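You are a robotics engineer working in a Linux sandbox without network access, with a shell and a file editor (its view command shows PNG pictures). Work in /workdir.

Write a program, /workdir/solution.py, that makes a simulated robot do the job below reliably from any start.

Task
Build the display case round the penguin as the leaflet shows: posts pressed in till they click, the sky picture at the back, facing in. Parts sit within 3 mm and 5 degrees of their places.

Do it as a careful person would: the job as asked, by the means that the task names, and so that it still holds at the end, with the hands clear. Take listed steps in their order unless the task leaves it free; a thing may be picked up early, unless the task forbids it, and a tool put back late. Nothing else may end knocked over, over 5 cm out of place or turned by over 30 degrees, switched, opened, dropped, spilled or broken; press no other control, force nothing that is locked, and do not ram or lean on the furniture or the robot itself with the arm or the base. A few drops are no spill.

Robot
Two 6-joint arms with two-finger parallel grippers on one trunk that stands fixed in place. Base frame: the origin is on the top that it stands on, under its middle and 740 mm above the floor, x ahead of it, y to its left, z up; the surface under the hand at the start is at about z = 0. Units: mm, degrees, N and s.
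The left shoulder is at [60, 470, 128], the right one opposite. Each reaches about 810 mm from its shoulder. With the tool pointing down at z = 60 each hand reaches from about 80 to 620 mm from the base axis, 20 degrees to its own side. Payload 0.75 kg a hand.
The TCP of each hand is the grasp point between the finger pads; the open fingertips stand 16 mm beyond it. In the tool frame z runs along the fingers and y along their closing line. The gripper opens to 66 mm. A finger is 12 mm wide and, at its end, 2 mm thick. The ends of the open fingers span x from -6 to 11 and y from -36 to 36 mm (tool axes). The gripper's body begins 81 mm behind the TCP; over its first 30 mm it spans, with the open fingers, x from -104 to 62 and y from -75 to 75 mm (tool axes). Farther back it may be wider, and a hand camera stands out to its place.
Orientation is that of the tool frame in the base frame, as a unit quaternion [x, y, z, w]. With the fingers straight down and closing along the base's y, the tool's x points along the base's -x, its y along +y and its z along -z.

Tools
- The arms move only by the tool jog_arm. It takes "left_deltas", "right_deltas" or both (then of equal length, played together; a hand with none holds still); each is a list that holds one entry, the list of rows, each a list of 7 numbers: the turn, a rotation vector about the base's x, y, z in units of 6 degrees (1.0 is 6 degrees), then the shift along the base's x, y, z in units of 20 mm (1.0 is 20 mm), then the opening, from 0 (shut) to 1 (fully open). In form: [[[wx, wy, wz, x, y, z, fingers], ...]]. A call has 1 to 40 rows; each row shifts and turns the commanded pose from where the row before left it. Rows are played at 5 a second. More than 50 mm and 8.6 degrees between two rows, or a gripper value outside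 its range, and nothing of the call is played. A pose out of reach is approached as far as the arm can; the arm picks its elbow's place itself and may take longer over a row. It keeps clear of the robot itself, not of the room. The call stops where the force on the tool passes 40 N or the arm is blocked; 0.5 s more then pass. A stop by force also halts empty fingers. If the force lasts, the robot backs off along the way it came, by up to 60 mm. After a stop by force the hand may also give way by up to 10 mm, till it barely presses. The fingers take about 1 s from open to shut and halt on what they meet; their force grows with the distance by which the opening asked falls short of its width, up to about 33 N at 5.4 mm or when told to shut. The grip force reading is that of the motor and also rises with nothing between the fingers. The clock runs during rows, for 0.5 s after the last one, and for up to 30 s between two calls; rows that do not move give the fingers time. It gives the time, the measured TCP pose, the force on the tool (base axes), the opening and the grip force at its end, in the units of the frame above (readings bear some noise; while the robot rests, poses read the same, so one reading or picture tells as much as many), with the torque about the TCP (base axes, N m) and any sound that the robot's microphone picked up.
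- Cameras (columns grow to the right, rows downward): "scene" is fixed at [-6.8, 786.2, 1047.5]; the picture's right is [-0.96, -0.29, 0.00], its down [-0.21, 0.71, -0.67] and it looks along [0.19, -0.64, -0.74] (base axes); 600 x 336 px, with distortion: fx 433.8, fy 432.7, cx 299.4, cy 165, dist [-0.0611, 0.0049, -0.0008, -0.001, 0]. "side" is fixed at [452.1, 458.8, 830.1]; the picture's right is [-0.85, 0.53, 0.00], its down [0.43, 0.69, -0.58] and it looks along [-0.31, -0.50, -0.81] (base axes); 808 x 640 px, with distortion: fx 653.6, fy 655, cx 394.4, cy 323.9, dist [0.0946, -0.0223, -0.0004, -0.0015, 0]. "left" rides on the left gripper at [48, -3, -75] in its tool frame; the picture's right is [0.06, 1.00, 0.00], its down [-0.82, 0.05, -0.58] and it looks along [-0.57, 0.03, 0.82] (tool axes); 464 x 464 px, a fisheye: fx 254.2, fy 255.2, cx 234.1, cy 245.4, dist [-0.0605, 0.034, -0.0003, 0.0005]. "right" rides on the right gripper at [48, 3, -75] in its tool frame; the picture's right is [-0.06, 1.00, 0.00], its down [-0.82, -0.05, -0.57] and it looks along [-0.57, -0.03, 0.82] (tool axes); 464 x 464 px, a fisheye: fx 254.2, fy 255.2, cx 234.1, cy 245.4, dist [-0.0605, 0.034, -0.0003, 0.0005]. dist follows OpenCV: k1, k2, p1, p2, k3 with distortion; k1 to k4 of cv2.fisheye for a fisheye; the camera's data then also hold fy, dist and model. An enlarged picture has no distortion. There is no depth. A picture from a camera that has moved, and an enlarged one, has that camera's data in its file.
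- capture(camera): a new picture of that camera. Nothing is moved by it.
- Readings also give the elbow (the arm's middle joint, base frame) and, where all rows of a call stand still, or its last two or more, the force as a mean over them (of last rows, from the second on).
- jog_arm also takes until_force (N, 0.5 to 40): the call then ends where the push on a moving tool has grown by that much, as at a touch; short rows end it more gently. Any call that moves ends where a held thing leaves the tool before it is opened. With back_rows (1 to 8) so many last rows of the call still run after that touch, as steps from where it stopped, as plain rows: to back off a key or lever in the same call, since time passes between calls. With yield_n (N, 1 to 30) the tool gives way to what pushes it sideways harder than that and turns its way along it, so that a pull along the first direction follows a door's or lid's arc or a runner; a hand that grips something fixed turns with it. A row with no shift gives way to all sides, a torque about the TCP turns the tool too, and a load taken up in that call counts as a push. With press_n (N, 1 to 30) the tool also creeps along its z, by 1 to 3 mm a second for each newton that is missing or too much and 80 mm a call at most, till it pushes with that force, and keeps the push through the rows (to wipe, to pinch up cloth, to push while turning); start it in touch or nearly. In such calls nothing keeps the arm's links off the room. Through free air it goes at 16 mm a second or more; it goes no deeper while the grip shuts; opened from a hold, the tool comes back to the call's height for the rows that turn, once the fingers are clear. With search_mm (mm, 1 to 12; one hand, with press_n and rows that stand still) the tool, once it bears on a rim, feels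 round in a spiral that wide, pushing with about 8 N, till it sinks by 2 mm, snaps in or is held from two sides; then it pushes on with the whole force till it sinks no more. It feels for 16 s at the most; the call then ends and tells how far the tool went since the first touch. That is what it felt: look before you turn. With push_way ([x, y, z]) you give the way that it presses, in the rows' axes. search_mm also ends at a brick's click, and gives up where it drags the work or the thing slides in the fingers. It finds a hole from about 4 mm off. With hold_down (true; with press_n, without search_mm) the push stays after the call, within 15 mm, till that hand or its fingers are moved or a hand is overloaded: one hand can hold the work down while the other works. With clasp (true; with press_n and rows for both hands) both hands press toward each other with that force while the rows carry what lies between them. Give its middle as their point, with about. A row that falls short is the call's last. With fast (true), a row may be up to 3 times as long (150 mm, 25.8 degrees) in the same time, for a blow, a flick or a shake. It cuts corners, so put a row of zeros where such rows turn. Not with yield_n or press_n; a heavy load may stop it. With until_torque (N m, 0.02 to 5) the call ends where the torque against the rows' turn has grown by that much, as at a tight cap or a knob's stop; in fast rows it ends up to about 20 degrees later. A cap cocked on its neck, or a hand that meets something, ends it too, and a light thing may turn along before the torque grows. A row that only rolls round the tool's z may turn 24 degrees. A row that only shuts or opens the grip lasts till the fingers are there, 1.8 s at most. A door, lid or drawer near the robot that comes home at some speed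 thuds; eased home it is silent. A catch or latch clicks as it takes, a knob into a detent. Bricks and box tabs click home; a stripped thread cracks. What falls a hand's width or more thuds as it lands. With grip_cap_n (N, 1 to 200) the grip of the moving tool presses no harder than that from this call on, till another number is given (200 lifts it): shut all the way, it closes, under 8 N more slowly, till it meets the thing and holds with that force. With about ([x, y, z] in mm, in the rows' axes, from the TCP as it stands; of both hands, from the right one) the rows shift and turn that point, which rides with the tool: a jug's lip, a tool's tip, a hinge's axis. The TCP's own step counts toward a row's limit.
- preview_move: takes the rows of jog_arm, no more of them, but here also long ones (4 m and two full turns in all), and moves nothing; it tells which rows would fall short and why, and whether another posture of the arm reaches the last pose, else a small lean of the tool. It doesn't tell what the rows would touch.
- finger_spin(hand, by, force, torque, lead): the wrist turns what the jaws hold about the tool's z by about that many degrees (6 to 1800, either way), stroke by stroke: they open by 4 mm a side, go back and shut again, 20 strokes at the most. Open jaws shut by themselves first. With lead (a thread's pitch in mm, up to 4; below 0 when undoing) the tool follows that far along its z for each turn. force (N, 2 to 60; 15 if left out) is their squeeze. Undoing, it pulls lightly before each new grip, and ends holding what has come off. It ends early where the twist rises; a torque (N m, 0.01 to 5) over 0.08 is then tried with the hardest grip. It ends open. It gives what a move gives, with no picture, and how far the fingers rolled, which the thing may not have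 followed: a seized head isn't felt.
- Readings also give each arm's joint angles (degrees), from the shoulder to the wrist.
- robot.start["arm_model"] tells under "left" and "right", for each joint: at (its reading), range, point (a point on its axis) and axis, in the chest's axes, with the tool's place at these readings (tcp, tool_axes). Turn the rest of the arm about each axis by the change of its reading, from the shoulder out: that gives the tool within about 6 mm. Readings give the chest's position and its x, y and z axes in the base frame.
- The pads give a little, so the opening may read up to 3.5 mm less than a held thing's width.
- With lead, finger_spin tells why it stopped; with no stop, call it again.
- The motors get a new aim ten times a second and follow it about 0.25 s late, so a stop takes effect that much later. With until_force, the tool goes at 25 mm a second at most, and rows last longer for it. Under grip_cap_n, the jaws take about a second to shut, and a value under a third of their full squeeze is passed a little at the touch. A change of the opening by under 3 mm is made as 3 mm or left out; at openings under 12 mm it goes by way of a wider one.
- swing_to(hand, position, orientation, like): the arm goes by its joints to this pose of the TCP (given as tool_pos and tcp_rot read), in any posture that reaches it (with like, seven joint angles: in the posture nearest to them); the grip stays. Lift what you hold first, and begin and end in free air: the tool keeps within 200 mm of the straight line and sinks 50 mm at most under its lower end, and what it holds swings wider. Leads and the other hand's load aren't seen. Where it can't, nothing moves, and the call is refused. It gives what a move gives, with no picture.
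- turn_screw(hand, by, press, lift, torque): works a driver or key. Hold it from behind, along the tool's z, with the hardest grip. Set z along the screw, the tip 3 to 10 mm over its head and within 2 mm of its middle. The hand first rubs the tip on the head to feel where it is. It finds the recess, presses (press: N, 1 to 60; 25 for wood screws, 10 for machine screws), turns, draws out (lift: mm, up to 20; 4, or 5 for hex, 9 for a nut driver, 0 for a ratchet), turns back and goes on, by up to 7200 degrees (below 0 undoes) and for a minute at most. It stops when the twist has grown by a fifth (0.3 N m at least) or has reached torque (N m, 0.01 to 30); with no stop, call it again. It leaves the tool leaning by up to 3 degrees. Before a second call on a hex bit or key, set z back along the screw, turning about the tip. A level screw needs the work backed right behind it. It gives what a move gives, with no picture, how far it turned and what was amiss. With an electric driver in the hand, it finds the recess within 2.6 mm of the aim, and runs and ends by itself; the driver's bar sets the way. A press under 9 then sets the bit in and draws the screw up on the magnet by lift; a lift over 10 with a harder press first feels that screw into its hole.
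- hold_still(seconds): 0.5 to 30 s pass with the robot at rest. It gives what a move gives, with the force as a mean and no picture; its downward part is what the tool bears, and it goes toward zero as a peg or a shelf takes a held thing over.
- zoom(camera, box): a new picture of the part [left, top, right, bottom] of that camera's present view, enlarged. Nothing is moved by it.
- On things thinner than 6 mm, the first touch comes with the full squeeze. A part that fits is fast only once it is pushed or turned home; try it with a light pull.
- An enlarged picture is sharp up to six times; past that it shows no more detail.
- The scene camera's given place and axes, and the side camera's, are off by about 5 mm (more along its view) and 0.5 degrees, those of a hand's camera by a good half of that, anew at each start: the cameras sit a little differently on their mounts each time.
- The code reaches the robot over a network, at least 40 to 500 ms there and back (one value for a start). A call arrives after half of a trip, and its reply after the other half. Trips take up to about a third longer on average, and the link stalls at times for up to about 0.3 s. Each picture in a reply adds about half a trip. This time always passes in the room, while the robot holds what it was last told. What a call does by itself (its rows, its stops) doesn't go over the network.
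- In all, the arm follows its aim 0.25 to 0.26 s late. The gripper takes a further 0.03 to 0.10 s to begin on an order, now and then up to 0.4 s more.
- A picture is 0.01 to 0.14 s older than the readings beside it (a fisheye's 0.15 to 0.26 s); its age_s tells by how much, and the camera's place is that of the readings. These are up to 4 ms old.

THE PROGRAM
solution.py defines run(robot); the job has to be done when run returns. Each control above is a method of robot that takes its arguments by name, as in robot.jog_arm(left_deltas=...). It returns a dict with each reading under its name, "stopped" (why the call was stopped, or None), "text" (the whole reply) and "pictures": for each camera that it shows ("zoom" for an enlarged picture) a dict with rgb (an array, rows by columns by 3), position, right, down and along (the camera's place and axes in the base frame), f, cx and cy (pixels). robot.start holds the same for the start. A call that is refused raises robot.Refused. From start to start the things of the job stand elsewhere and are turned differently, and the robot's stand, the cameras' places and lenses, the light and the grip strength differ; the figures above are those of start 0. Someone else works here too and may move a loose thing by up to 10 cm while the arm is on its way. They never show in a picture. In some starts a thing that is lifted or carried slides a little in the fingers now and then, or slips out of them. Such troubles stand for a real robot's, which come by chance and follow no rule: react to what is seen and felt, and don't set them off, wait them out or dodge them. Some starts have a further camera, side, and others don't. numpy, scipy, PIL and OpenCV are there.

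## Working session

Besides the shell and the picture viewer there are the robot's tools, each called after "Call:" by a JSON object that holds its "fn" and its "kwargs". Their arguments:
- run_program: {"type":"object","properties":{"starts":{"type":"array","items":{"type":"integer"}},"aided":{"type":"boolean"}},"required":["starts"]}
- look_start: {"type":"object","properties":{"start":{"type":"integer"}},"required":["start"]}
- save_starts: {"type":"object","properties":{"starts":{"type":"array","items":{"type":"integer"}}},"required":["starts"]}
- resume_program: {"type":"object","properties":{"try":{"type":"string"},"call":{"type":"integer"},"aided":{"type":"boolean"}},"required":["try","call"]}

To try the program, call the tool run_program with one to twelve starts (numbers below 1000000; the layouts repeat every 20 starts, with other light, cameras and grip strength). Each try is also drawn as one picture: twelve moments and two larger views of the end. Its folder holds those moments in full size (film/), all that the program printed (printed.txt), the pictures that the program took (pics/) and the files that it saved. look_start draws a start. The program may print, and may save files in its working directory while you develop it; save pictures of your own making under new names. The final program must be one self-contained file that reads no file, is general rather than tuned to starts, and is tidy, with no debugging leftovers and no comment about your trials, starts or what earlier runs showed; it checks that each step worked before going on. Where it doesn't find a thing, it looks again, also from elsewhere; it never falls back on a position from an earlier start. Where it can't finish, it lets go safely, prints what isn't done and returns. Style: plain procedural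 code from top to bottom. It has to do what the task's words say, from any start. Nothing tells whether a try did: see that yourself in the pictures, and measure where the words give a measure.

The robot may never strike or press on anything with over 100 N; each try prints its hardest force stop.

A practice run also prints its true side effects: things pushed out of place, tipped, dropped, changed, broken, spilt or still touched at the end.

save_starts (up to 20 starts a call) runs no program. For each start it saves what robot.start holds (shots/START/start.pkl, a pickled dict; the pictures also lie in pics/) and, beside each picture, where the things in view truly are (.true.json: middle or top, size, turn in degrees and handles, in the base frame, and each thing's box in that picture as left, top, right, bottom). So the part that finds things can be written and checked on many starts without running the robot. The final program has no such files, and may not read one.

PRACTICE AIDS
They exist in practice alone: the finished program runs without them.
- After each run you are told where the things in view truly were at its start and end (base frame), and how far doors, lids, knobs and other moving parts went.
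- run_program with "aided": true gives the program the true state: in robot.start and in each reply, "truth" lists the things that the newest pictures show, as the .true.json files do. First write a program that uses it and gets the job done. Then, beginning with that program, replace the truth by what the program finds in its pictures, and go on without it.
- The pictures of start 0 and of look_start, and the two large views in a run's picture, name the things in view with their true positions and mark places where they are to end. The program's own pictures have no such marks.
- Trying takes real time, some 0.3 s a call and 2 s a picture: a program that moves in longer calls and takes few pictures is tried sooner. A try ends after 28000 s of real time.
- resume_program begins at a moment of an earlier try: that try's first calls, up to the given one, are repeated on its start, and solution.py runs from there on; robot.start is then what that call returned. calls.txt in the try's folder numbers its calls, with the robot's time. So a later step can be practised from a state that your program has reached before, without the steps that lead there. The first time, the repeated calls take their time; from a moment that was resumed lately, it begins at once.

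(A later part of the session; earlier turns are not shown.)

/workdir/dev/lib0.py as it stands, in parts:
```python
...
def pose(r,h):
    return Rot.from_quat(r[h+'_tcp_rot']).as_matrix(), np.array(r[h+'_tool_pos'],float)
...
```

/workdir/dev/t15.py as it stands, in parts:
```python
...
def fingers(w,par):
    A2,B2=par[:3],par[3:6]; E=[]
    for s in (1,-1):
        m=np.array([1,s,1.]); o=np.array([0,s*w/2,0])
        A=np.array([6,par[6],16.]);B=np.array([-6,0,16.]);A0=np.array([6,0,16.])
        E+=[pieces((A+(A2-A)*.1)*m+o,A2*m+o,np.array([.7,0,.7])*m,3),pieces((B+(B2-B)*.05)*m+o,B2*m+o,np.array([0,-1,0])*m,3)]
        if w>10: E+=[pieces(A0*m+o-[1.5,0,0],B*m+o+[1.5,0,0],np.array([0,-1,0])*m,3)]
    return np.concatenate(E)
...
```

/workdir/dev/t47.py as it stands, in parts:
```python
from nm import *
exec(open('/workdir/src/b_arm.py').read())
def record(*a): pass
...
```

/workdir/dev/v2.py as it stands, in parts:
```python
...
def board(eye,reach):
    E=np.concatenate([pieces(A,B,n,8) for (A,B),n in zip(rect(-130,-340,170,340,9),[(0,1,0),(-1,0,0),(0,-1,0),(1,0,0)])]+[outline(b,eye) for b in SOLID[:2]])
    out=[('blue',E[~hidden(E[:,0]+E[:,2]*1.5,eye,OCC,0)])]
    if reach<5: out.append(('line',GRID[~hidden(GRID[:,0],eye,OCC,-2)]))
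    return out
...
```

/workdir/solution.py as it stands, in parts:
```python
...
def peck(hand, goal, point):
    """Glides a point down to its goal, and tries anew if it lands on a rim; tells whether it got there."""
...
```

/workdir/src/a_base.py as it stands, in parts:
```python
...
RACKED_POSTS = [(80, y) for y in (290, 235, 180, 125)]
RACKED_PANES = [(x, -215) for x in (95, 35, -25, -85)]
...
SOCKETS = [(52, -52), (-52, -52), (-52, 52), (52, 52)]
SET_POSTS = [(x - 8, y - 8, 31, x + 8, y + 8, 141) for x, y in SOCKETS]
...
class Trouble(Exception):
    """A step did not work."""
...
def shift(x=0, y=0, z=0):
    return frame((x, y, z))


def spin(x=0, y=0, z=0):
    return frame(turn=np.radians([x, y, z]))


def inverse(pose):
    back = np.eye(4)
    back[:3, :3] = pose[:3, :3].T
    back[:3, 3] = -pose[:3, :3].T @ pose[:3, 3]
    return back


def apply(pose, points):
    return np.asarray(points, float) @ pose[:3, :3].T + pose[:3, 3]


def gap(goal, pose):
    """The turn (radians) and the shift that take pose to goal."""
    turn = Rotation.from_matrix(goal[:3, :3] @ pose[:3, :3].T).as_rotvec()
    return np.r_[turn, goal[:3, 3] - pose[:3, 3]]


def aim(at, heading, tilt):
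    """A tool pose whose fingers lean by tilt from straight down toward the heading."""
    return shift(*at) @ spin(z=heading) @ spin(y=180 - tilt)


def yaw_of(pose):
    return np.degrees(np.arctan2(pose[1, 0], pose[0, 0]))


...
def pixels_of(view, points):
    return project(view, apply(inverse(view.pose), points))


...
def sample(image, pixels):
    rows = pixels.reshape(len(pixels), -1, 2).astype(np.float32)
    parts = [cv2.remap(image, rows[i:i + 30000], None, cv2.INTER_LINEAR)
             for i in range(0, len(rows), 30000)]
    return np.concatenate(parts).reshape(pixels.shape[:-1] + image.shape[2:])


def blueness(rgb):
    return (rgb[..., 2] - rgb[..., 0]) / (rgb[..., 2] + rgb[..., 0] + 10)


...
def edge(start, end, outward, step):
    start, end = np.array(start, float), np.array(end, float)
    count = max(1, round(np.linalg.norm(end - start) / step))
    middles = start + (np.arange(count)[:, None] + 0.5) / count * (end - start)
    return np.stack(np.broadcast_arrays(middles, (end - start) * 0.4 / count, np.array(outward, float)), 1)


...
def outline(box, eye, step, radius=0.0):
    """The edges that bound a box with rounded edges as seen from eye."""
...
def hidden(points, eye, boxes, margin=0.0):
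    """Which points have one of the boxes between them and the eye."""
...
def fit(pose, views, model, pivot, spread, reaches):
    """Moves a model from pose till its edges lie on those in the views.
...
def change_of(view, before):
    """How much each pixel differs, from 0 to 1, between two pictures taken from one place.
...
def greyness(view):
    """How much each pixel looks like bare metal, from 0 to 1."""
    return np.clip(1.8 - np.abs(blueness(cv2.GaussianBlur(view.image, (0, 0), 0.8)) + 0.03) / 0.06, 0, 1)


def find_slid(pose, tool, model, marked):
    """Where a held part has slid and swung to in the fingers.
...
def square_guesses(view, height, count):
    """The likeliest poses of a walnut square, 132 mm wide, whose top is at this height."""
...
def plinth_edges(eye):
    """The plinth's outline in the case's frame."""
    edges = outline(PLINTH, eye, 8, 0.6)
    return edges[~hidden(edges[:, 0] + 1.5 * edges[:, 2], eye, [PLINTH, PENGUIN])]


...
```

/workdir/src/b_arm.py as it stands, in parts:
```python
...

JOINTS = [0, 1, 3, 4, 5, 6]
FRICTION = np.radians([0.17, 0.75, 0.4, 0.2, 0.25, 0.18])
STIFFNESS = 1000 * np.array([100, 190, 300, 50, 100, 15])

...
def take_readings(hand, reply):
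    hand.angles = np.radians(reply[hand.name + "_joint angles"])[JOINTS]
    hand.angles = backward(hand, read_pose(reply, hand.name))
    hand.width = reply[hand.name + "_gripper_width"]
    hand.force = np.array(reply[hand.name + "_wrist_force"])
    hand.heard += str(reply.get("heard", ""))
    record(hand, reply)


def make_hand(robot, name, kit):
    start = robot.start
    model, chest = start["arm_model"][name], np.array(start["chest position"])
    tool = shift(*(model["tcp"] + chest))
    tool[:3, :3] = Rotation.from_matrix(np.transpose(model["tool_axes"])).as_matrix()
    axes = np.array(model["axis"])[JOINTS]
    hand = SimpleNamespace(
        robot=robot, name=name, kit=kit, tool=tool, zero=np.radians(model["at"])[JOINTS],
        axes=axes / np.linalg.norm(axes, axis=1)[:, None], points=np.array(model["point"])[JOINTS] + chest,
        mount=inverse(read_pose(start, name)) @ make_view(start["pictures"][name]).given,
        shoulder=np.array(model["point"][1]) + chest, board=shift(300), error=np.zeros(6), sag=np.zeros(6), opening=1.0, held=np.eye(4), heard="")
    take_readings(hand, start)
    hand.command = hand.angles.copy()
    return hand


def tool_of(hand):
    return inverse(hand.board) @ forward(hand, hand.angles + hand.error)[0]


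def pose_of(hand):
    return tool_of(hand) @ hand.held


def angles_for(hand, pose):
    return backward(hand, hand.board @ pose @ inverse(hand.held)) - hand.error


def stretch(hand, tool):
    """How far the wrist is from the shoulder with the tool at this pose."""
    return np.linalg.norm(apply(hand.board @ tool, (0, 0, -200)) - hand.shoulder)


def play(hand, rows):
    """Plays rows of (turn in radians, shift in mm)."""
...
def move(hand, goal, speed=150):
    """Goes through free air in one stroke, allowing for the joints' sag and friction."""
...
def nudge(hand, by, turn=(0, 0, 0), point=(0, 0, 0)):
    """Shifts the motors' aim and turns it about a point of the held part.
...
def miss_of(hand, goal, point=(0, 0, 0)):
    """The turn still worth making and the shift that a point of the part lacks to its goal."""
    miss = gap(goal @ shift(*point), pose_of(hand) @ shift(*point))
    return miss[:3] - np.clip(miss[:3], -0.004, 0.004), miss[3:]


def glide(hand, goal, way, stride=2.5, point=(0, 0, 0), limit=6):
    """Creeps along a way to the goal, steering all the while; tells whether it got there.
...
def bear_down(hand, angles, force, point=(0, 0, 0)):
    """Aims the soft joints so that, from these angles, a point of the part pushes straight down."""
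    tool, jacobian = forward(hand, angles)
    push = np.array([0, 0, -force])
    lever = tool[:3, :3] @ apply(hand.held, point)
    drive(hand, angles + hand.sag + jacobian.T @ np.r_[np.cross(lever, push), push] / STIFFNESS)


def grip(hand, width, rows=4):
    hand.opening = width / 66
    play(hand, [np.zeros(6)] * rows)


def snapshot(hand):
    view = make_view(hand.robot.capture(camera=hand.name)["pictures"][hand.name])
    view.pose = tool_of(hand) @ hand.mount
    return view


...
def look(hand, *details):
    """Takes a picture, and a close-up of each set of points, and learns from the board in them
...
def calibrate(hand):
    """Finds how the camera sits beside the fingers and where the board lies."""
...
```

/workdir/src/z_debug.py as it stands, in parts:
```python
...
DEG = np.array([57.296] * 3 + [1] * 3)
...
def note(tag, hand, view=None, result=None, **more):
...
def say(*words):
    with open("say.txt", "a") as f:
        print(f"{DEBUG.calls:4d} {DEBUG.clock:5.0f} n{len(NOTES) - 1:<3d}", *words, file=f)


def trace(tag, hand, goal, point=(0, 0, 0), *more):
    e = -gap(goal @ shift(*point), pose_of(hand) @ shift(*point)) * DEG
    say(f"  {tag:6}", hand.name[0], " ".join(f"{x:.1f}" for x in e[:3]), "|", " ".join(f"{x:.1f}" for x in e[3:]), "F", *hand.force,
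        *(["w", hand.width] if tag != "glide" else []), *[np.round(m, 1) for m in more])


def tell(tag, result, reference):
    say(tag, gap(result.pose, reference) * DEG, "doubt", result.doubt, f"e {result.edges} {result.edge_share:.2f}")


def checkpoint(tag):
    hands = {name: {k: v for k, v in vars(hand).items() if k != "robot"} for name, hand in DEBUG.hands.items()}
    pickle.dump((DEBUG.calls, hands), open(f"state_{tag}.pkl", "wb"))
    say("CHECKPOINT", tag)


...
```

View /workdir/dev/t.png

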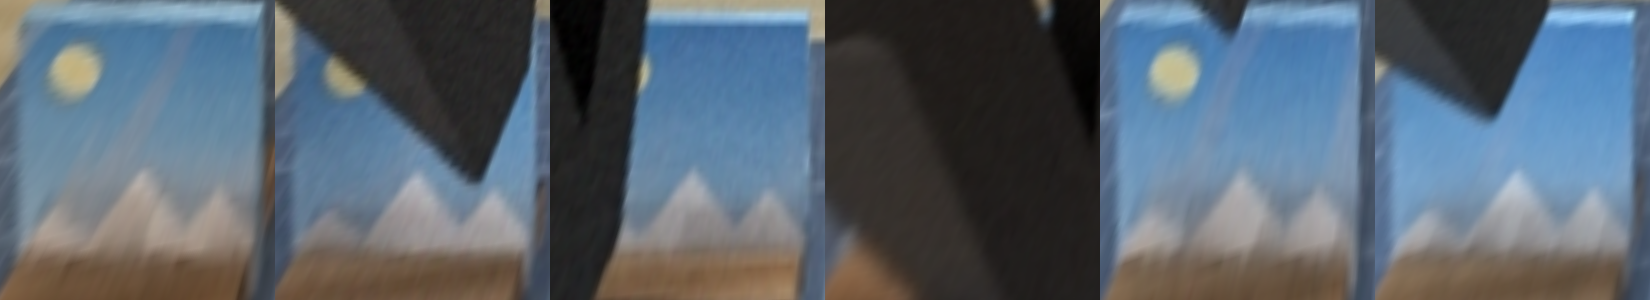

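```bash
cd /workdir/src; mkdir -p old1; cp a_base.py b_arm.py c_posts.py d_panes.py e_lid.py old1/
cat > c_posts.py <<'EOF'


# ---------------------------------------------------------------- the plinth

def watch(hand, place, heading):
    """Sends an empty hand to look down at a place from its own side of the case."""
    move(hand, shift(*place) @ spin(z=-heading if hand.name == "left" else heading) @ aim((-135, 0, 85), 0, 38))


def fit_plinth(guess, view):
    result = fit(guess, [view], lambda eye, reach: [("walnut", plinth_edges(eye))], guess[:3, 3],
                 (0.01, 0.01, 5, 5, 5, 0.01), (14, 10, 6, 4, 2.5, 1.5))
    tell("case", result, guess)
    return result


def see_case(hand, *points):
    """Follows the plinth, which stands loose on the board. Gives a close-up of it and of the points."""
    kit = hand.kit
    for _ in range(3):
        corners = apply(kit.case, [(x, y, z) for x in (-70, 70) for y in (-70, 70) for z in (9, 70)])
        wide, close = look(hand, [*corners, *points])
        result = fit_plinth(kit.case, close)
        if result.edges >= 25 and result.edge_share >= 0.45:
            kit.case = result.pose
            return close
        results = [fit_plinth(guess @ shift(z=-31), wide) for guess in square_guesses(wide, 31, 5)]
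        results = [each for each in results if np.linalg.norm(gap(each.pose, kit.case)[3:]) < 125]
        if results:
            kit.case = max(results, key=lambda each: each.edges * each.edge_share).pose
        move(hand, shift(z=25) @ pose_of(hand))
    raise Trouble("the plinth is not to be seen")


# ---------------------------------------------------------------- the posts
# A post's frame has its origin in the middle of its foot.

POST_HOLD = aim((0, 0, 95), -90, 42) @ shift(z=-10)
POST_LEAN = spin(x=-3.5, y=-3.5)


def post_model(eye, reach):
    """The lower part of a post: its outline and, if one faces the eye, a groove."""
    body = outline((-8, -8, 0, 8, 8, 124), eye, 4, 0.5)
    bearing = np.degrees(np.arctan2(eye[1], eye[0]))
    facing = 90 * round(bearing / 90)
    groove = np.concatenate([edge((8, 2.2 * side, 16), (8, 2.2 * side, 72), (0, side, 0), 8) for side in (1, -1)])
    model = [("any", body[body[:, 0, 2] < 72])]
    return model + [("dark", groove @ spin(z=facing)[:3, :3].T)] * int(abs(bearing - facing) < 15)


def see_held_post(hand, other):
    """Finds, from both hands' cameras, how the post sits in the fingers; tells whether it could."""
    ends = [(0, 0, -25), (0, 0, 75)]
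    views = [see_case(other, *apply(pose_of(hand), ends)), look(hand, apply(pose_of(hand), ends))[1]]
    tool = tool_of(hand)
    guess = find_slid(tool @ inverse(POST_HOLD), tool, post_model, [(view, greyness(view)) for view in views])
    result = fit(guess, views, post_model, apply(guess, (0, 0, 90)), (1.5, 0.5, 0.4, 0.4, 1.5, 1.5), (3, 2, 1.2, 0.8))
    tell("post", result, tool @ inverse(POST_HOLD))
    note("post", hand, None, result)
    if result.edge_share < 0.65:
        return False
    hand.held = inverse(tool) @ result.pose
    return True


def take_post(hand, place):
    post = shift(*place, 9)
    hold = post @ POST_HOLD
    for _ in range(3):
        move(hand, shift(0, 30, 80) @ hold)
        look(hand)
        grip(hand, 40, 1)
        move(hand, shift(0, 20, 24) @ hold, 80)
        look(hand)
        glide(hand, hold, (0, -20, -24), 6)
        grip(hand, 14, 4)
        if clasp(hand, post, POST_HOLD, 16):
            move(hand, shift(z=35) @ post, 40)
            move(hand, shift(z=152) @ post)
            return
    raise Trouble("a post is not in its rack")


def enter_socket(hand, socket):
    """Leads a leaning post in by the low corner of its foot; tells whether it went in."""
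    above = socket @ shift(0.9, -0.9, 0.5) @ POST_LEAN
    miss = miss_of(hand, above)[1]
    if np.linalg.norm(miss[:2]) > -0.3 * miss[2]:
        return False
    glide(hand, above, DOWN, 3)
    return glide(hand, socket @ shift(-0.2, 0.2, -7) @ POST_LEAN, DOWN, 1.6, limit=8)


def press_post(hand, socket):
    """Sets an entered post upright and presses it down till it clicks or slides in the fingers."""
    for _ in range(8):
        turn, miss = miss_of(hand, socket)
        if np.abs(turn).max() < 0.008:
            break
        nudge(hand, np.array([0, 0, -1.0 if miss[2] < 11 else 0]), 0.6 * turn)
        trace("right", hand, socket)
    for force in range(6, 37, 3):
        upright = shift(*-miss_of(hand, socket)[1]) @ socket
        bear_down(hand, angles_for(hand, upright), force)
        trace("press", hand, socket, (0, 0, 0), force)
        if clicked(hand) or miss_of(hand, socket)[1][2] > 17 or hand.force[2] > 32:
            break
    bear_down(hand, hand.angles, 0)


def press_from_above(hand, socket):
    """Presses a post with the fingertips on either side of its peg."""
    tips = (0, 0, 16)
    on_top = socket @ aim((0, 0, 110), -90, 25) @ shift(z=-16)
    move(hand, shift(z=45) @ on_top, 80)
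    grip(hand, 10, 5)
    look(hand)
    glide(hand, shift(z=-3) @ on_top, DOWN, 3, tips, 4)
    for force in range(9, 37, 3):
        bear_down(hand, hand.angles, force, tips)
        trace("top", hand, on_top, tips, force)
        if clicked(hand) or hand.force[2] > 32:
            break
    bear_down(hand, hand.angles, 0)
    move(hand, shift(0, 20, 60) @ pose_of(hand), 80)


def clicked(hand):
    return "snap" in hand.kit.heard


def stands_in(hand, other, socket):
    """Whether the held post is seen to stand in the socket."""
    if not see_held_post(hand, other):
        return False
    x, y, z = (inverse(hand.kit.case @ socket) @ pose_of(hand))[:3, 3]
    return np.hypot(x, y) < 2.5 and z < -5


def set_post(hand, other, socket):
    """Puts the held post in a socket and presses it till it clicks."""
    kit = hand.kit
    move(hand, kit.case @ shift(socket[0, 3], max(socket[1, 3], 0), 161))
    see_case(other)
    look(hand)
    kit.heard = ""
    for attempt in range(6):
        move(hand, kit.case @ socket @ shift(z=42) @ POST_LEAN, 100)
        if not see_held_post(hand, other):
            move(other, shift(z=15) @ pose_of(other))
            continue
        glide(hand, kit.case @ socket @ shift(0.9, -0.9, 15) @ POST_LEAN, DOWN, 5)
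        if see_held_post(hand, other) and enter_socket(hand, kit.case @ socket):
            press_post(hand, kit.case @ socket)
            if clicked(hand) or stands_in(hand, other, socket):
                break
        say("NOT IN")
    else:
        raise Trouble("a post does not go into its socket")
    say("clicked", clicked(hand), "attempt", attempt)
    release(hand, 40)
    move(hand, shift(0, 20, 90) @ pose_of(hand), 80)
    for _ in range(3):
        if not clicked(hand):
            see_case(other)
            press_from_above(hand, kit.case @ socket)
    if not clicked(hand):
        raise Trouble("a post does not click")


def fit_post(left, right, place, socket):
    x, y = socket
    say("POST", x, y)
    watch(right, apply(left.kit.case, (x, y, 120)), 105 if x > 0 and y > 0 else 62)
    take_post(left, place)
    set_post(left, right, shift(x, y, 31))
EOF
cat > d_panes.py <<'EOF'


# ---------------------------------------------------------------- the panes
# A pane's frame has its origin in the middle of its lower edge, x along that edge and z up.
# A slot is the pose of a pane that is just entering its grooves.

SLOTS = {"back": shift(52, 0, 141) @ spin(z=90), "right": shift(0, -52, 141),
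         "left": shift(0, 52, 141), "front": shift(-52, 0, 141) @ spin(z=90)}
WATCHED_FROM = {"back": 42, "right": 65, "left": 65, "front": 128}
PANE = (-48, -1.5, 0, 48, 1.5, 109)
FAR, NEAR = (48, 0, 0), (-48, 0, 0)
PANE_LEAN = spin(y=4)
AROUND_SLOT = [(x, 0, z) for x in (-64, 64) for z in (-25, 50)]


def find_sky(hand):
    """The place in the rack of the pane that shows a yellow sun in a blue sky toward the front."""
    ring = np.array([(0, np.cos(angle), np.sin(angle)) for angle in np.arange(12) * np.pi / 6])
    for spot in ((-110, -240, 240), (-140, -230, 215), (-70, -260, 235)):
        move(hand, aim(spot, 5, 20))
        view = look(hand)[0]
        scores = []
        for x, y in RACKED_PANES:
            sun, sky = (np.median(blueness(sample(view.image, pixels_of(view, ring * radius + (x, y - 25, 101)))))
                        for radius in (4, 16))
            scores.append(sky - sun if sky > 0.1 else 0)
        say("sky", np.round(scores, 2))
        if max(scores) > 0.25:
            return RACKED_PANES[int(np.argmax(scores))]
    raise Trouble("the sky picture is not to be seen")


def racked_pane(hand, place):
    return shift(*place, 13) @ spin(z=90 if hand.name == "right" else -90)


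def pane_hold(tilt):
    """The deepest hold at this tilt that keeps the fingers off the post under them."""
    return aim((0, 0, 55 + 0.9 * tilt), 0, tilt)


def plan_pane(hands, place, slot):
    """The hand and the hold that take a pane to its slot without stretching an arm too far."""
    plans = []
    for hand in hands:
        poses = shift(z=35) @ racked_pane(hand, place), hand.kit.case @ slot @ shift(z=12) @ PANE_LEAN
        for tilt in range(39, 55, 3):
            farthest = max(stretch(hand, pose @ pane_hold(tilt)) for pose in poses)
            plans.append((max(farthest, 550) + 0.5 * tilt, hand, pane_hold(tilt)))
    return min(plans, key=lambda plan: plan[0])[1:]


def take_pane(hand, place, hold):
    pane = racked_pane(hand, place)
    move(hand, pane @ shift(-70 if hand.name == "left" else -30, 0, 130) @ hold)
    for _ in range(3):
        move(hand, pane @ shift(-35, 0, 85) @ hold)
        look(hand)
        grip(hand, 30, 1)
        move(hand, pane @ shift(-15, 0, 40) @ hold, 80)
        look(hand)
        glide(hand, pane @ hold, pane[:3, :3] @ (15, 0, -40), 6)
        grip(hand, 8, 3)
        if clasp(hand, pane, hold, 3):
            return
    raise Trouble("a pane is not in its rack")


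def lift_pane(hand):
    move(hand, shift(z=35) @ hand.origin, 40)
    move(hand, shift(0, 75 if hand.name == "left" else 0, 165) @ hand.origin)


def follow_posts(kit, views, near, count, screens=()):
    """Finds where the case stands from the plinth and the posts nearest to a place on top of it;
    tells whether it could."""
    posts = sorted(SET_POSTS, key=lambda box: np.linalg.norm(np.add(box[:2], 8) - near[:2]))[:count]

    def model(eye, reach):
        edges = np.concatenate([outline(box, eye, 4, 0.5) for box in posts])
        parts = [("any", edges[(edges[:, 0, 2] > 80) & (edges[:, 0, 2] < 139)]), ("walnut", plinth_edges(eye))]
        return [(kind, edges[~hidden(edges[:, 0] + edges[:, 2], eye, [*SET_POSTS, *screens])]) for kind, edges in parts]

    result = fit(kit.case, views, model, apply(kit.case, near), (0.01, 0.01, 1, 2, 2, 0.01), (5, 3, 2, 1.5, 1))
    tell("posts", result, kit.case)
    if result.edge_share > 0.5:
        kit.case = result.pose
    return result.edge_share > 0.5


def pane_model(placing, kind):
    """The outline of a pane that has this pose in the case's frame, but for what the fingers hide."""
    def model(eye, reach):
        edges = outline(PANE, eye, 4, 0.3)
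        x, _, z = edges[:, 0].T
        edges = edges[z < np.where((abs(eye[1]) < 15) & (x < 0), 100, 70)]
        return [(kind, edges[~hidden(apply(placing, edges[:, 0]), apply(placing, eye), SET_POSTS, 1)])]

    return model


def see_held_pane(hand, other, slot, kind, before):
    """Finds, from both hands' cameras, where the posts stand and how the pane sits in the fingers;
    tells whether it could. before holds the other hand's views from before the pane came."""
    kit = hand.kit
    own = look(hand, apply(kit.case @ slot, [(52, -14, -25), (52, 14, -25), (48, 0, 50)]))
    wide, close = look(other, apply(kit.case @ slot, AROUND_SLOT))
    if not follow_posts(kit, [*own, wide, close], slot[:3, 3], 2):
        see_case(other)
        return False
    tool, pane = tool_of(hand), pose_of(hand)
    model = pane_model(inverse(kit.case) @ pane, kind)
    change = np.min([change_of(wide, view) for view in before], axis=0)
    results = [fit(guess, [*own, close], model, tool[:3, 3], (0.7, 1.5, 0.7, 1.5, 0.4, 1.5), (2, 1.5, 1, 0.8))
               for guess in (pane, find_slid(pane, tool, model, [(wide, change)]))]
    result = max(results, key=lambda each: each.edges)
    say("pane", gap(inverse(pane) @ result.pose, np.eye(4)) * DEG, [each.edges for each in results], round(result.edge_share, 2))
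    note("pane", hand, None, result)
    if result.edge_share < 0.7:
        return False
    hand.held = inverse(tool) @ result.pose
    return True


def leaning(slot, corner, along, height):
    """The pose of a leaning pane that has one corner at this place in the slot."""
    return slot @ shift(along, 0, height) @ PANE_LEAN @ shift(*-np.array(corner))


def enter_slot(hand, slot):
    """Leads a leaning pane in by its far corner, then by its near one, and sets it upright;
    tells whether nothing stopped it."""
    tries = [(0, 0), (0, 0.7), (0, -0.7)]
    return (np.linalg.norm(miss_of(hand, leaning(slot, FAR, 47.4, 10), FAR)[1][:2]) < 3
            and peck(hand, leaning(slot, FAR, 47.4, -4), FAR, tries)
            and peck(hand, leaning(slot, NEAR, -47.6, -5), NEAR, tries)
            and glide(hand, slot @ shift(z=-12) @ spin(y=1), DOWN, 2, limit=8))


def in_grooves(hand, slot):
    """Whether both lower corners of the held pane lie in the grooves."""
    corners = apply(inverse(slot) @ pose_of(hand), [FAR, NEAR])
    say("corners", corners.ravel())
    return (corners[:, 2] < -3).all() and (np.abs(corners - [FAR, NEAR])[:, :2] < 2.5).all()


def lower_pane(hand, slot):
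    """Lowers an entered pane onto the plinth; tells whether it got there."""
    for _ in range(4):
        glide(hand, slot @ shift(z=-25), DOWN, 4)
        glide(hand, slot @ shift(z=-112), DOWN, 10)
        bear_down(hand, hand.angles, 0)
        trace("seated", hand, slot @ shift(z=-110))
        if miss_of(hand, slot @ shift(z=-110))[1][2] > -6:
            return True
    return False


def pane_home(hand, slot, kind):
    """Whether a pane's upper edge is seen level with the tops of the posts."""
    view = look(hand, apply(hand.kit.case @ slot, AROUND_SLOT))[1]
    home = hand.kit.case @ slot @ shift(z=-110)

    def model(eye, reach):
        edges = outline(PANE, eye, 4, 0.3)
        return [(kind, edges[(edges[:, 0, 2] > 108) & (np.abs(edges[:, 0, 0]) < 38)])]

    result = fit(home, [view], model, apply(home, (0, 0, 109)), (0.01, 0.3, 0.01, 0.01, 0.01, 1.5), (3, 2, 1.5))
    tell("home", result, home)
    note("home", hand, None, result)
    return result.edge_share > 0.4


def set_pane(hand, other, slot, kind, before):
    """Slides the held pane down the grooves of a slot."""
    kit = hand.kit
    move(hand, kit.case @ slot @ shift(z=36) @ PANE_LEAN)
    look(hand)
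    for attempt in range(6):
        move(hand, leaning(kit.case @ slot, FAR, 47.4, 28), 60)
        if not see_held_pane(hand, other, slot, kind, before):
            continue
        glide(hand, leaning(kit.case @ slot, FAR, 47.4, 10), DOWN, 3, FAR)
        if (see_held_pane(hand, other, slot, kind, before) and enter_slot(hand, kit.case @ slot)
                and see_held_pane(hand, other, slot, kind, before) and in_grooves(hand, kit.case @ slot)):
            break
        say("NOT IN")
        bear_down(hand, hand.angles, 0)
        move(hand, shift(z=25) @ pose_of(hand), 40)
    else:
        raise Trouble("a pane does not go into its grooves")
    lower_pane(hand, kit.case @ slot)
    release(hand, 20)
    away = shift(*(kit.case @ slot)[:3, :3] @ (-15, 0, 60))
    move(hand, away @ pose_of(hand), 80)
    grip(hand, 66, 1)
    move(hand, away @ pose_of(hand))
    pane_home(other, slot, kind)


def fit_pane(left, right, place, side, kind):
    slot, kit = SLOTS[side], left.kit
    hand, hold = plan_pane([left, right] if side == "left" else [right], place, slot)
    other = left if hand is right else right
    say("PANE", side, hand.name, hold[:3, 3])
    if hand is left:
        move(right, aim((60, -380, 260), 45, 10))
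        take_pane(hand, place, hold)
        lift_pane(hand)
        move(hand, kit.case @ shift(-100, 120, 180) @ spin(z=-45))
        watch(other, (kit.case @ slot)[:3, 3], WATCHED_FROM[side])
        before = [snapshot(other)]
    else:
        if side == "right":
            move(hand, aim((0, -260, 260), 70, 30))
        watch(other, (kit.case @ slot)[:3, 3], WATCHED_FROM[side])
        before = [snapshot(other)]
        take_pane(hand, place, hold)
        before.append(snapshot(other))
        lift_pane(hand)
    set_pane(hand, other, slot, kind, before)
EOF
cat > e_lid.py <<'EOF'


# ---------------------------------------------------------------- the lid
# The lid's frame has its origin in the middle of its underside.

LID = (-65.8, -65.8, 0.2, 65.8, 65.8, 7.8)
LID_HOLD = aim((0, 0, 21.5), -55, 30) @ shift(-1, 0, -8)
LID_SEAT = shift(z=140.5)


def lid_model(eye, reach):
    return [("walnut", outline(LID, eye, 6, 0.3))]


def fit_lid(guess, view):
    """The lid's pose if it lies at about guess, with its brass knob; else None."""
    result = fit(guess, [view], lid_model, guess[:3, 3], (3, 3, 4, 8, 8, 2), (12, 8, 5, 3, 2, 1.5))
    knob = sample(view.image, pixels_of(view, apply(result.pose, [(x, y, 25) for x in (-4, 0, 4) for y in (-4, 0, 4)])))
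    tell("lid", result, guess)
    say("knob", np.median(blueness(knob)), result.pose[:3, 3], yaw_of(result.pose))
    if result.edges < 40 or np.median(blueness(knob)) > -0.35:
        return None
    return result.pose @ spin(z=-90 * round((yaw_of(result.pose) - 5) / 90))


def find_lid(hand):
    for x, y in ((-50, 255), (-50, 170), (-50, 340), (-130, 270), (30, 270)):
        move(hand, aim((x, y, 250), -90, 0))
        view = look(hand)[0]
        for guess in square_guesses(view, 17, 4):
            lid = fit_lid(guess @ shift(z=-8), view)
            if lid is not None:
                return lid
    raise Trouble("the lid is not to be seen")


def reach_lid(hand, lid):
    """Closes in on the knob, looking on the way; tells whether the fingers hold it."""
    move(hand, lid @ shift(-12, 16, 100) @ LID_HOLD)
    grip(hand, 48, 1)
    lid = fit_lid(lid, look(hand)[0])
    if lid is None:
        return False
    move(hand, lid @ shift(-9, 12, 36) @ LID_HOLD, 80)
    lid = fit_lid(lid, snapshot(hand))
    if lid is None or not glide(hand, lid @ LID_HOLD, lid[:3, :3] @ (9, -12, -36), 6):
        return False
    grip(hand, 20, 4)
    return clasp(hand, lid, LID_HOLD, 21)


def take_lid(hand):
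    for _ in range(4):
        if reach_lid(hand, find_lid(hand)):
            move(hand, shift(z=30) @ hand.origin, 40)
            move(hand, shift(*hand.origin[:2, 3], 185) @ spin(z=yaw_of(hand.origin)))
            return
        move(hand, shift(z=60) @ pose_of(hand), 80)
    raise Trouble("the lid's knob cannot be gripped")


def see_top(hand, lid):
    """Looks at the top of the case from two sides. Follows the posts, and gives the lid's pose
    if it is near the one given; else None."""
    kit = hand.kit
    top = [(x, y, z) for x in (-68, 68) for y in (-68, 68) for z in (80, 175)]
    views = []
    for heading in sorted((48, 115), key=lambda each: -apply(spin(z=-each), tool_of(hand)[:3, 2])[0]):
        watch(hand, apply(kit.case, (0, 0, 185)), heading)
        views += look(hand, apply(kit.case, top))
    height = (inverse(kit.case) @ lid)[2, 3]
    screens = [(-69, -69, height - 3, 69, 69, height + 11), (50, -48, 31, 54, 48, 141)]
    if not follow_posts(kit, views, LID_SEAT[:3, 3], 4, screens):
        see_case(hand)
        return None
    result = fit(lid, views[1::2], lid_model, lid[:3, 3], (4, 4, 4, 6, 6, 6), (14, 10, 6, 3, 2, 1.2, 0.8))
    tell("lid", result, lid)
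    note("lid", hand, None, result)
    return result.pose if result.edge_share > 0.55 else None


def see_held_lid(hand, other):
    lid = see_top(other, pose_of(hand))
    if lid is not None:
        hand.held = inverse(tool_of(hand)) @ lid
    return lid is not None


def set_lid(hand, other):
    """Lowers the held lid onto the pegs and lets go."""
    kit = hand.kit
    move(hand, kit.case @ LID_SEAT @ shift(z=45))
    tries = [(0, 0), (0, 0), (0.7, 0.7), (-0.7, 0.7), (-0.7, -0.7), (0.7, -0.7)]
    for attempt in range(5):
        move(hand, kit.case @ LID_SEAT @ shift(z=36), 60)
        if not see_held_lid(hand, other):
            continue
        glide(hand, kit.case @ LID_SEAT @ shift(z=17), DOWN, 3)
        if see_held_lid(hand, other) and peck(hand, kit.case @ LID_SEAT @ shift(z=2), (0, 0, 0), tries):
            break
        say("NOT IN")
    else:
        raise Trouble("the lid does not go onto the pegs")
    glide(hand, kit.case @ LID_SEAT @ shift(z=-3), DOWN, 1.6, limit=5)
    trace("seated", hand, kit.case @ LID_SEAT)
    bear_down(hand, hand.angles, 0)
    release(hand, 40)
    move(hand, shift(-10, 15, 60) @ pose_of(hand), 80)


def fit_the_lid(left, right):
    kit = left.kit
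    say("LID")
    move(left, aim((0, 255, 250), -90, 10))
    watch(right, apply(kit.case, (0, 0, 185)), 48)
    take_lid(left)
    set_lid(left, right)
    lid = see_top(right, kit.case @ LID_SEAT)
    say("FINAL", None if lid is None else gap(lid, kit.case @ LID_SEAT) * DEG)
EOF
python3 - <<'EOF'
s=open('b_arm.py').read()
s=s.replace('''    hand.heard += str(reply.get("heard", ""))
''','''    hand.kit.heard += str(reply.get("heard", ""))
''')
s=s.replace('''shoulder=np.array(model["point"][1]) + chest, board=shift(300), error=np.zeros(6), sag=np.zeros(6), opening=1.0, held=np.eye(4), heard="")''',
'''shoulder=np.array(model["point"][1]) + chest, board=shift(300), error=np.zeros(6), sag=np.zeros(6),
        opening=1.0, held=np.eye(4), origin=None)''')
s=s.replace('''JOINTS = [0, 1, 3, 4, 5, 6]
''','''JOINTS = [0, 1, 3, 4, 5, 6]
DOWN = (0, 0, -1)
''')
s=s.replace('''def grip(hand, width, rows=4):
    hand.opening = width / 66
    play(hand, [np.zeros(6)] * rows)
''','''def peck(hand, goal, point, tries):
    """Glides a point of the part down to its goal. While it lands on a rim, it eases off and
    aims at the next of the tries, which are sideways shifts. Tells whether it got there."""
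    for x, y in tries:
        if glide(hand, goal @ shift(x, y), DOWN, 1.6, point, 5):
            return True
        say("peck")
        bear_down(hand, hand.angles, 0)
        nudge(hand, (0, 0, 4))
    return False


def grip(hand, width, rows):
    hand.opening = width / 66
    play(hand, [np.zeros(6)] * rows)


def clasp(hand, part, hold, width):
    """Shuts the fingers on a part of this pose and width; tells whether they hold it."""
    grip(hand, 0, 4)
    trace("taken", hand, part @ hold, (0, 0, 0), hand.reply[hand.name + "_grasp_force"])
    if not max(0.7, width - 3.5) < hand.width < width + 1.5:
        grip(hand, width + 24, 4)
        return False
    hand.held, hand.origin = inverse(hold), tool_of(hand) @ inverse(hold)
    return True


def release(hand, width):
    hand.held, hand.origin = np.eye(4), None
    grip(hand, width, 4)
''')
open('b_arm.py','w').write(s)
EOF
cat > x9.py <<'EOF'


def job(robot):
    kit = SimpleNamespace(case=np.eye(4), heard="")
    left, right = make_hand(robot, "left", kit), make_hand(robot, "right", kit)
    say(calibrate(left), calibrate(right), left.board[:3, 3], right.board[:3, 3])
    sky = find_sky(right)
    clear = [place for place in RACKED_PANES if place != sky]
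    move(left, aim((40, 250, 250), -45, 20))
    for place, socket in zip(RACKED_POSTS, SOCKETS):
        fit_post(left, right, place, socket)
    checkpoint("posts")
    grip(left, 66, 1)
    move(right, aim((0, -260, 240), 90, 40))
    move(left, aim((20, 200, 240), -90, 34))
    see_case(left)
    fit_pane(left, right, sky, "back", "any")
    fit_pane(left, right, clear[2], "left", "tinted")
    fit_pane(left, right, clear[0], "right", "tinted")
    fit_pane(left, right, clear[1], "front", "tinted")
    checkpoint("panes")
    fit_the_lid(left, right)
    say("DONE")
EOF
cat > ../dev/lint.py <<'EOF'
import ast,sys,builtins,symtable
src=open(sys.argv[1]).read(); top=symtable.symtable(src,'x','exec')
defined={s.get_name() for s in top.get_symbols() if s.is_assigned() or s.is_imported() or s.is_namespace()}|set(dir(builtins))
used=set()
def walk(t):
    for s in t.get_symbols():
        if s.is_referenced() and (s.is_global() or t is top):
            used.add(s.get_name())
            if s.get_name() not in defined: print('undefined',s.get_name(),'in',t.get_name())
    for c in t.get_children(): walk(c)
walk(top)
print('unused',sorted(n for n in defined-used-set(dir(builtins)) if n!='run'))
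print('long lines',[i+1 for i,l in enumerate(src.split('\n')) if len(l)>120])
EOF
cat a_base.py b_arm.py c_posts.py d_panes.py e_lid.py z_debug.py x9.py > ../solution.py; python3 ../dev/lint.py ../solution.py
```

```text
unused ['lean_of', 'restore']
long lines [232, 257, 971, 1244]
```

Call:
{"fn": "run_program", "kwargs": {"starts": [100,101,107,108,109,112]}}

```text
start 100: the program ran to its end; ended at 652 s after 524 calls; force stops 0; side effects: case post is still touched; picture: runs/026_start100/film.png
truly, at the start (base frame, mm): sky pane middle [370.0, -215.0, 68.0], turned -90.0 degrees; clear pane middle [310.0, -215.0, 68.0], turned -90.0 degrees; clear pane middle [250.0, -215.0, 68.0], turned -90.0 degrees; clear pane middle [190.0, -215.0, 68.0], turned -90.0 degrees; case lid middle [154.0, 174.0, 22.0], turned 0.0 degrees; grooved corner post middle [355.0, 290.0, 75.0], turned -90.0 degrees; grooved corner post middle [355.0, 235.0, 75.0], turned -90.0 degrees; grooved corner post middle [355.0, 180.0, 75.0], turned -90.0 degrees; grooved corner post middle [355.0, 125.0, 75.0], turned -90.0 degrees; penguin plinth middle [275.0, 0.0, 54.0], turned -90.0 degrees; blue work board middle [295.0, 0.0, 16.0], turned -90.0 degrees; display case leaflet middle [577.0, 21.0, 133.0], turned -92.0 degrees
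truly, at the end (base frame, mm): sky pane middle [370.0, -215.0, 68.0], turned -90.0 degrees; clear pane middle [310.0, -215.0, 68.0], turned -90.0 degrees; clear pane middle [250.0, -215.0, 68.0], turned -90.0 degrees; clear pane middle [190.0, -215.0, 68.0], turned -90.0 degrees; case lid middle [154.0, 174.0, 22.0], turned 0.0 degrees; grooved corner post middle [318.0, -50.0, 83.0], turned -94.0 degrees; grooved corner post middle [214.0, -43.0, 83.0], turned -94.0 degrees; grooved corner post middle [220.0, 61.0, 83.0], turned -93.0 degrees; grooved corner post middle [323.0, 56.0, 96.0], turned -93.0 degrees; penguin plinth middle [269.0, 6.0, 54.0], turned -94.0 degrees; blue work board middle [295.0, 0.0, 16.0], turned -90.0 degrees; display case leaflet middle [577.0, 21.0, 133.0], turned -92.0 degrees
TROUBLE a post does not go into its socket

start 101: the program ran to its end; ended at 416 s after 443 calls; force stops 0; side effects: case post is still touched; picture: runs/026_start101/film.png
truly, at the start (base frame, mm): sky pane middle [420.0, -165.0, 68.0], turned -90.0 degrees; clear pane middle [360.0, -165.0, 68.0], turned -90.0 degrees; clear pane middle [300.0, -165.0, 68.0], turned -90.0 degrees; clear pane middle [240.0, -165.0, 68.0], turned -90.0 degrees; case lid middle [256.0, 329.0, 22.0], turned -93.0 degrees; grooved corner post middle [405.0, 340.0, 75.0], turned -90.0 degrees; grooved corner post middle [405.0, 285.0, 75.0], turned -90.0 degrees; grooved corner post middle [405.0, 230.0, 75.0], turned -90.0 degrees; grooved corner post middle [405.0, 175.0, 75.0], turned -90.0 degrees; penguin plinth middle [325.0, 50.0, 54.0], turned -90.0 degrees; blue work board middle [345.0, 50.0, 16.0], turned -90.0 degrees; display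 case leaflet middle [634.0, -27.0, 133.0], turned -90.0 degrees
truly, at the end (base frame, mm): sky pane middle [420.0, -165.0, 68.0], turned -90.0 degrees; clear pane middle [360.0, -165.0, 68.0], turned -90.0 degrees; clear pane middle [300.0, -165.0, 68.0], turned -90.0 degrees; clear pane middle [240.0, -165.0, 68.0], turned -90.0 degrees; case lid middle [256.0, 329.0, 22.0], turned -93.0 degrees; grooved corner post middle [371.0, 1.0, 83.0], turned -91.0 degrees; grooved corner post middle [267.0, 3.0, 83.0], turned -90.0 degrees; grooved corner post middle [269.0, 107.0, 83.0], turned -91.0 degrees; grooved corner post middle [373.0, 108.0, 96.0], turned -90.0 degrees; penguin plinth middle [320.0, 54.0, 54.0], turned -91.0 degrees; blue work board middle [345.0, 50.0, 16.0], turned -90.0 degrees; display case leaflet middle [634.0, -27.0, 133.0], turned -90.0 degrees
TROUBLE a post does not go into its socket

start 107: the program ran to its end; ended at 382 s after 384 calls; force stops 0; side effects: case post is still touched; picture: runs/026_start107/film.png
truly, at the start (base frame, mm): sky pane middle [420.0, -265.0, 68.0], turned -90.0 degrees; clear pane middle [360.0, -265.0, 68.0], turned -90.0 degrees; clear pane middle [300.0, -265.0, 68.0], turned -90.0 degrees; clear pane middle [240.0, -265.0, 68.0], turned -90.0 degrees; case lid middle [263.0, 218.0, 22.0], turned 65.0 degrees; grooved corner post middle [405.0, 240.0, 75.0], turned -90.0 degrees; grooved corner post middle [405.0, 185.0, 75.0], turned -90.0 degrees; grooved corner post middle [405.0, 130.0, 75.0], turned -90.0 degrees; grooved corner post middle [405.0, 75.0, 75.0], turned -90.0 degrees; penguin plinth middle [325.0, -50.0, 54.0], turned -90.0 degrees; blue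 work board middle [345.0, -50.0, 16.0], turned -90.0 degrees; display case leaflet middle [628.0, 3.0, 133.0], turned -91.0 degrees
truly, at the end (base frame, mm): sky pane middle [420.0, -265.0, 68.0], turned -90.0 degrees; clear pane middle [360.0, -265.0, 68.0], turned -90.0 degrees; clear pane middle [300.0, -265.0, 68.0], turned -90.0 degrees; clear pane middle [240.0, -265.0, 68.0], turned -90.0 degrees; case lid middle [263.0, 218.0, 22.0], turned 65.0 degrees; grooved corner post middle [377.0, -101.0, 83.0], turned -89.0 degrees; grooved corner post middle [273.0, -101.0, 83.0], turned -89.0 degrees; grooved corner post middle [273.0, 3.0, 83.0], turned -89.0 degrees; grooved corner post middle [377.0, 5.0, 96.0], turned -90.0 degrees; penguin plinth middle [325.0, -49.0, 54.0], turned -90.0 degrees; blue work board middle [345.0, -50.0, 16.0], turned -90.0 degrees; display case leaflet middle [628.0, 3.0, 133.0], turned -91.0 degrees
TROUBLE a post does not go into its socket

start 108: the program ran to its end; ended at 361 s after 379 calls; force stops 0; side effects: case post is still touched; picture: runs/026_start108/film.png
truly, at the start (base frame, mm): sky pane middle [370.0, -165.0, 68.0], turned -90.0 degrees; clear pane middle [310.0, -165.0, 68.0], turned -90.0 degrees; clear pane middle [250.0, -165.0, 68.0], turned -90.0 degrees; clear pane middle [190.0, -165.0, 68.0], turned -90.0 degrees; case lid middle [228.0, 353.0, 22.0], turned 89.0 degrees; grooved corner post middle [355.0, 340.0, 75.0], turned -90.0 degrees; grooved corner post middle [355.0, 285.0, 75.0], turned -90.0 degrees; grooved corner post middle [355.0, 230.0, 75.0], turned -90.0 degrees; grooved corner post middle [355.0, 175.0, 75.0], turned -90.0 degrees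; penguin plinth middle [275.0, 50.0, 54.0], turned -90.0 degrees; blue work board middle [295.0, 50.0, 16.0], turned -90.0 degrees; display case leaflet middle [576.0, 70.0, 133.0], turned -89.0 degrees; clay doughnut middle [240.0, 630.0, 9.0], turned 90.0 degrees
truly, at the end (base frame, mm): sky pane middle [370.0, -165.0, 68.0], turned -90.0 degrees; clear pane middle [310.0, -165.0, 68.0], turned -90.0 degrees; clear pane middle [250.0, -165.0, 68.0], turned -90.0 degrees; clear pane middle [190.0, -165.0, 68.0], turned -90.0 degrees; case lid middle [228.0, 353.0, 22.0], turned 88.0 degrees; grooved corner post middle [324.0, -1.0, 83.0], turned -91.0 degrees; grooved corner post middle [220.0, 1.0, 83.0], turned -91.0 degrees; grooved corner post middle [222.0, 105.0, 83.0], turned -91.0 degrees; grooved corner post middle [326.0, 106.0, 96.0], turned -91.0 degrees; penguin plinth middle [273.0, 52.0, 54.0], turned -91.0 degrees; blue work board middle [295.0, 50.0, 16.0], turned -90.0 degrees; display case leaflet middle [576.0, 70.0, 133.0], turned -89.0 degrees
TROUBLE a post does not go into its socket

start 109: the program ran to its end; ended at 438 s after 431 calls; force stops 0; side effects: case post is still touched; picture: runs/026_start109/film.png
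truly, at the start (base frame, mm): sky pane middle [370.0, -215.0, 68.0], turned -90.0 degrees; clear pane middle [310.0, -215.0, 68.0], turned -90.0 degrees; clear pane middle [250.0, -215.0, 68.0], turned -90.0 degrees; clear pane middle [190.0, -215.0, 68.0], turned -90.0 degrees; case lid middle [137.0, 234.0, 21.0], turned 140.0 degrees; grooved corner post middle [355.0, 290.0, 75.0], turned -90.0 degrees; grooved corner post middle [355.0, 235.0, 75.0], turned -90.0 degrees; grooved corner post middle [355.0, 180.0, 75.0], turned -90.0 degrees; grooved corner post middle [355.0, 125.0, 75.0], turned -90.0 degrees; penguin plinth middle [275.0, 0.0, 54.0], turned -90.0 degrees; blue work board middle [295.0, 0.0, 16.0], turned -90.0 degrees; display case leaflet middle [571.0, 7.0, 133.0], turned -89.0 degrees
truly, at the end (base frame, mm): sky pane middle [370.0, -215.0, 68.0], turned -90.0 degrees; clear pane middle [310.0, -215.0, 68.0], turned -90.0 degrees; clear pane middle [250.0, -215.0, 68.0], turned -90.0 degrees; clear pane middle [190.0, -215.0, 68.0], turned -90.0 degrees; case lid middle [137.0, 234.0, 21.0], turned 140.0 degrees; grooved corner post middle [326.0, -49.0, 83.0], turned -90.0 degrees; grooved corner post middle [222.0, -49.0, 83.0], turned -90.0 degrees; grooved corner post middle [222.0, 55.0, 83.0], turned -90.0 degrees; grooved corner post middle [326.0, 57.0, 96.0], turned -89.0 degrees; penguin plinth middle [274.0, 3.0, 54.0], turned -90.0 degrees; blue work board middle [295.0, 0.0, 16.0], turned -90.0 degrees; display case leaflet middle [571.0, 7.0, 133.0], turned -89.0 degrees
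TROUBLE a post does not go into its socket

start 112: the program ran to its end; ended at 423 s after 383 calls; force stops 0; side effects: case post is still touched; picture: runs/026_start112/film.png
truly, at the start (base frame, mm): sky pane middle [370.0, -265.0, 68.0], turned -90.0 degrees; clear pane middle [310.0, -265.0, 68.0], turned -90.0 degrees; clear pane middle [250.0, -265.0, 68.0], turned -90.0 degrees; clear pane middle [190.0, -265.0, 68.0], turned -90.0 degrees; case lid middle [229.0, 256.0, 22.0], turned -1.0 degrees; grooved corner post middle [355.0, 240.0, 75.0], turned -90.0 degrees; grooved corner post middle [355.0, 185.0, 75.0], turned -90.0 degrees; grooved corner post middle [355.0, 130.0, 75.0], turned -90.0 degrees; grooved corner post middle [355.0, 75.0, 75.0], turned -90.0 degrees; penguin plinth middle [275.0, -50.0, 54.0], turned -90.0 degrees; blue work board middle [295.0, -50.0, 16.0], turned -90.0 degrees; display case leaflet middle [582.0, -56.0, 133.0], turned -89.0 degrees
truly, at the end (base frame, mm): sky pane middle [370.0, -265.0, 68.0], turned -90.0 degrees; clear pane middle [310.0, -265.0, 68.0], turned -90.0 degrees; clear pane middle [250.0, -265.0, 68.0], turned -90.0 degrees; clear pane middle [190.0, -265.0, 68.0], turned -90.0 degrees; case lid middle [229.0, 256.0, 22.0], turned -1.0 degrees; grooved corner post middle [321.0, -99.0, 83.0], turned -92.0 degrees; grooved corner post middle [217.0, -96.0, 83.0], turned -91.0 degrees; grooved corner post middle [221.0, 8.0, 83.0], turned -92.0 degrees; grooved corner post middle [323.0, 8.0, 96.0], turned -92.0 degrees; penguin plinth middle [271.0, -46.0, 54.0], turned -92.0 degrees; blue work board middle [295.0, -50.0, 16.0], turned -90.0 degrees;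 display case leaflet middle [582.0, -56.0, 133.0], turned -89.0 degrees
TROUBLE a post does not go into its socket
```

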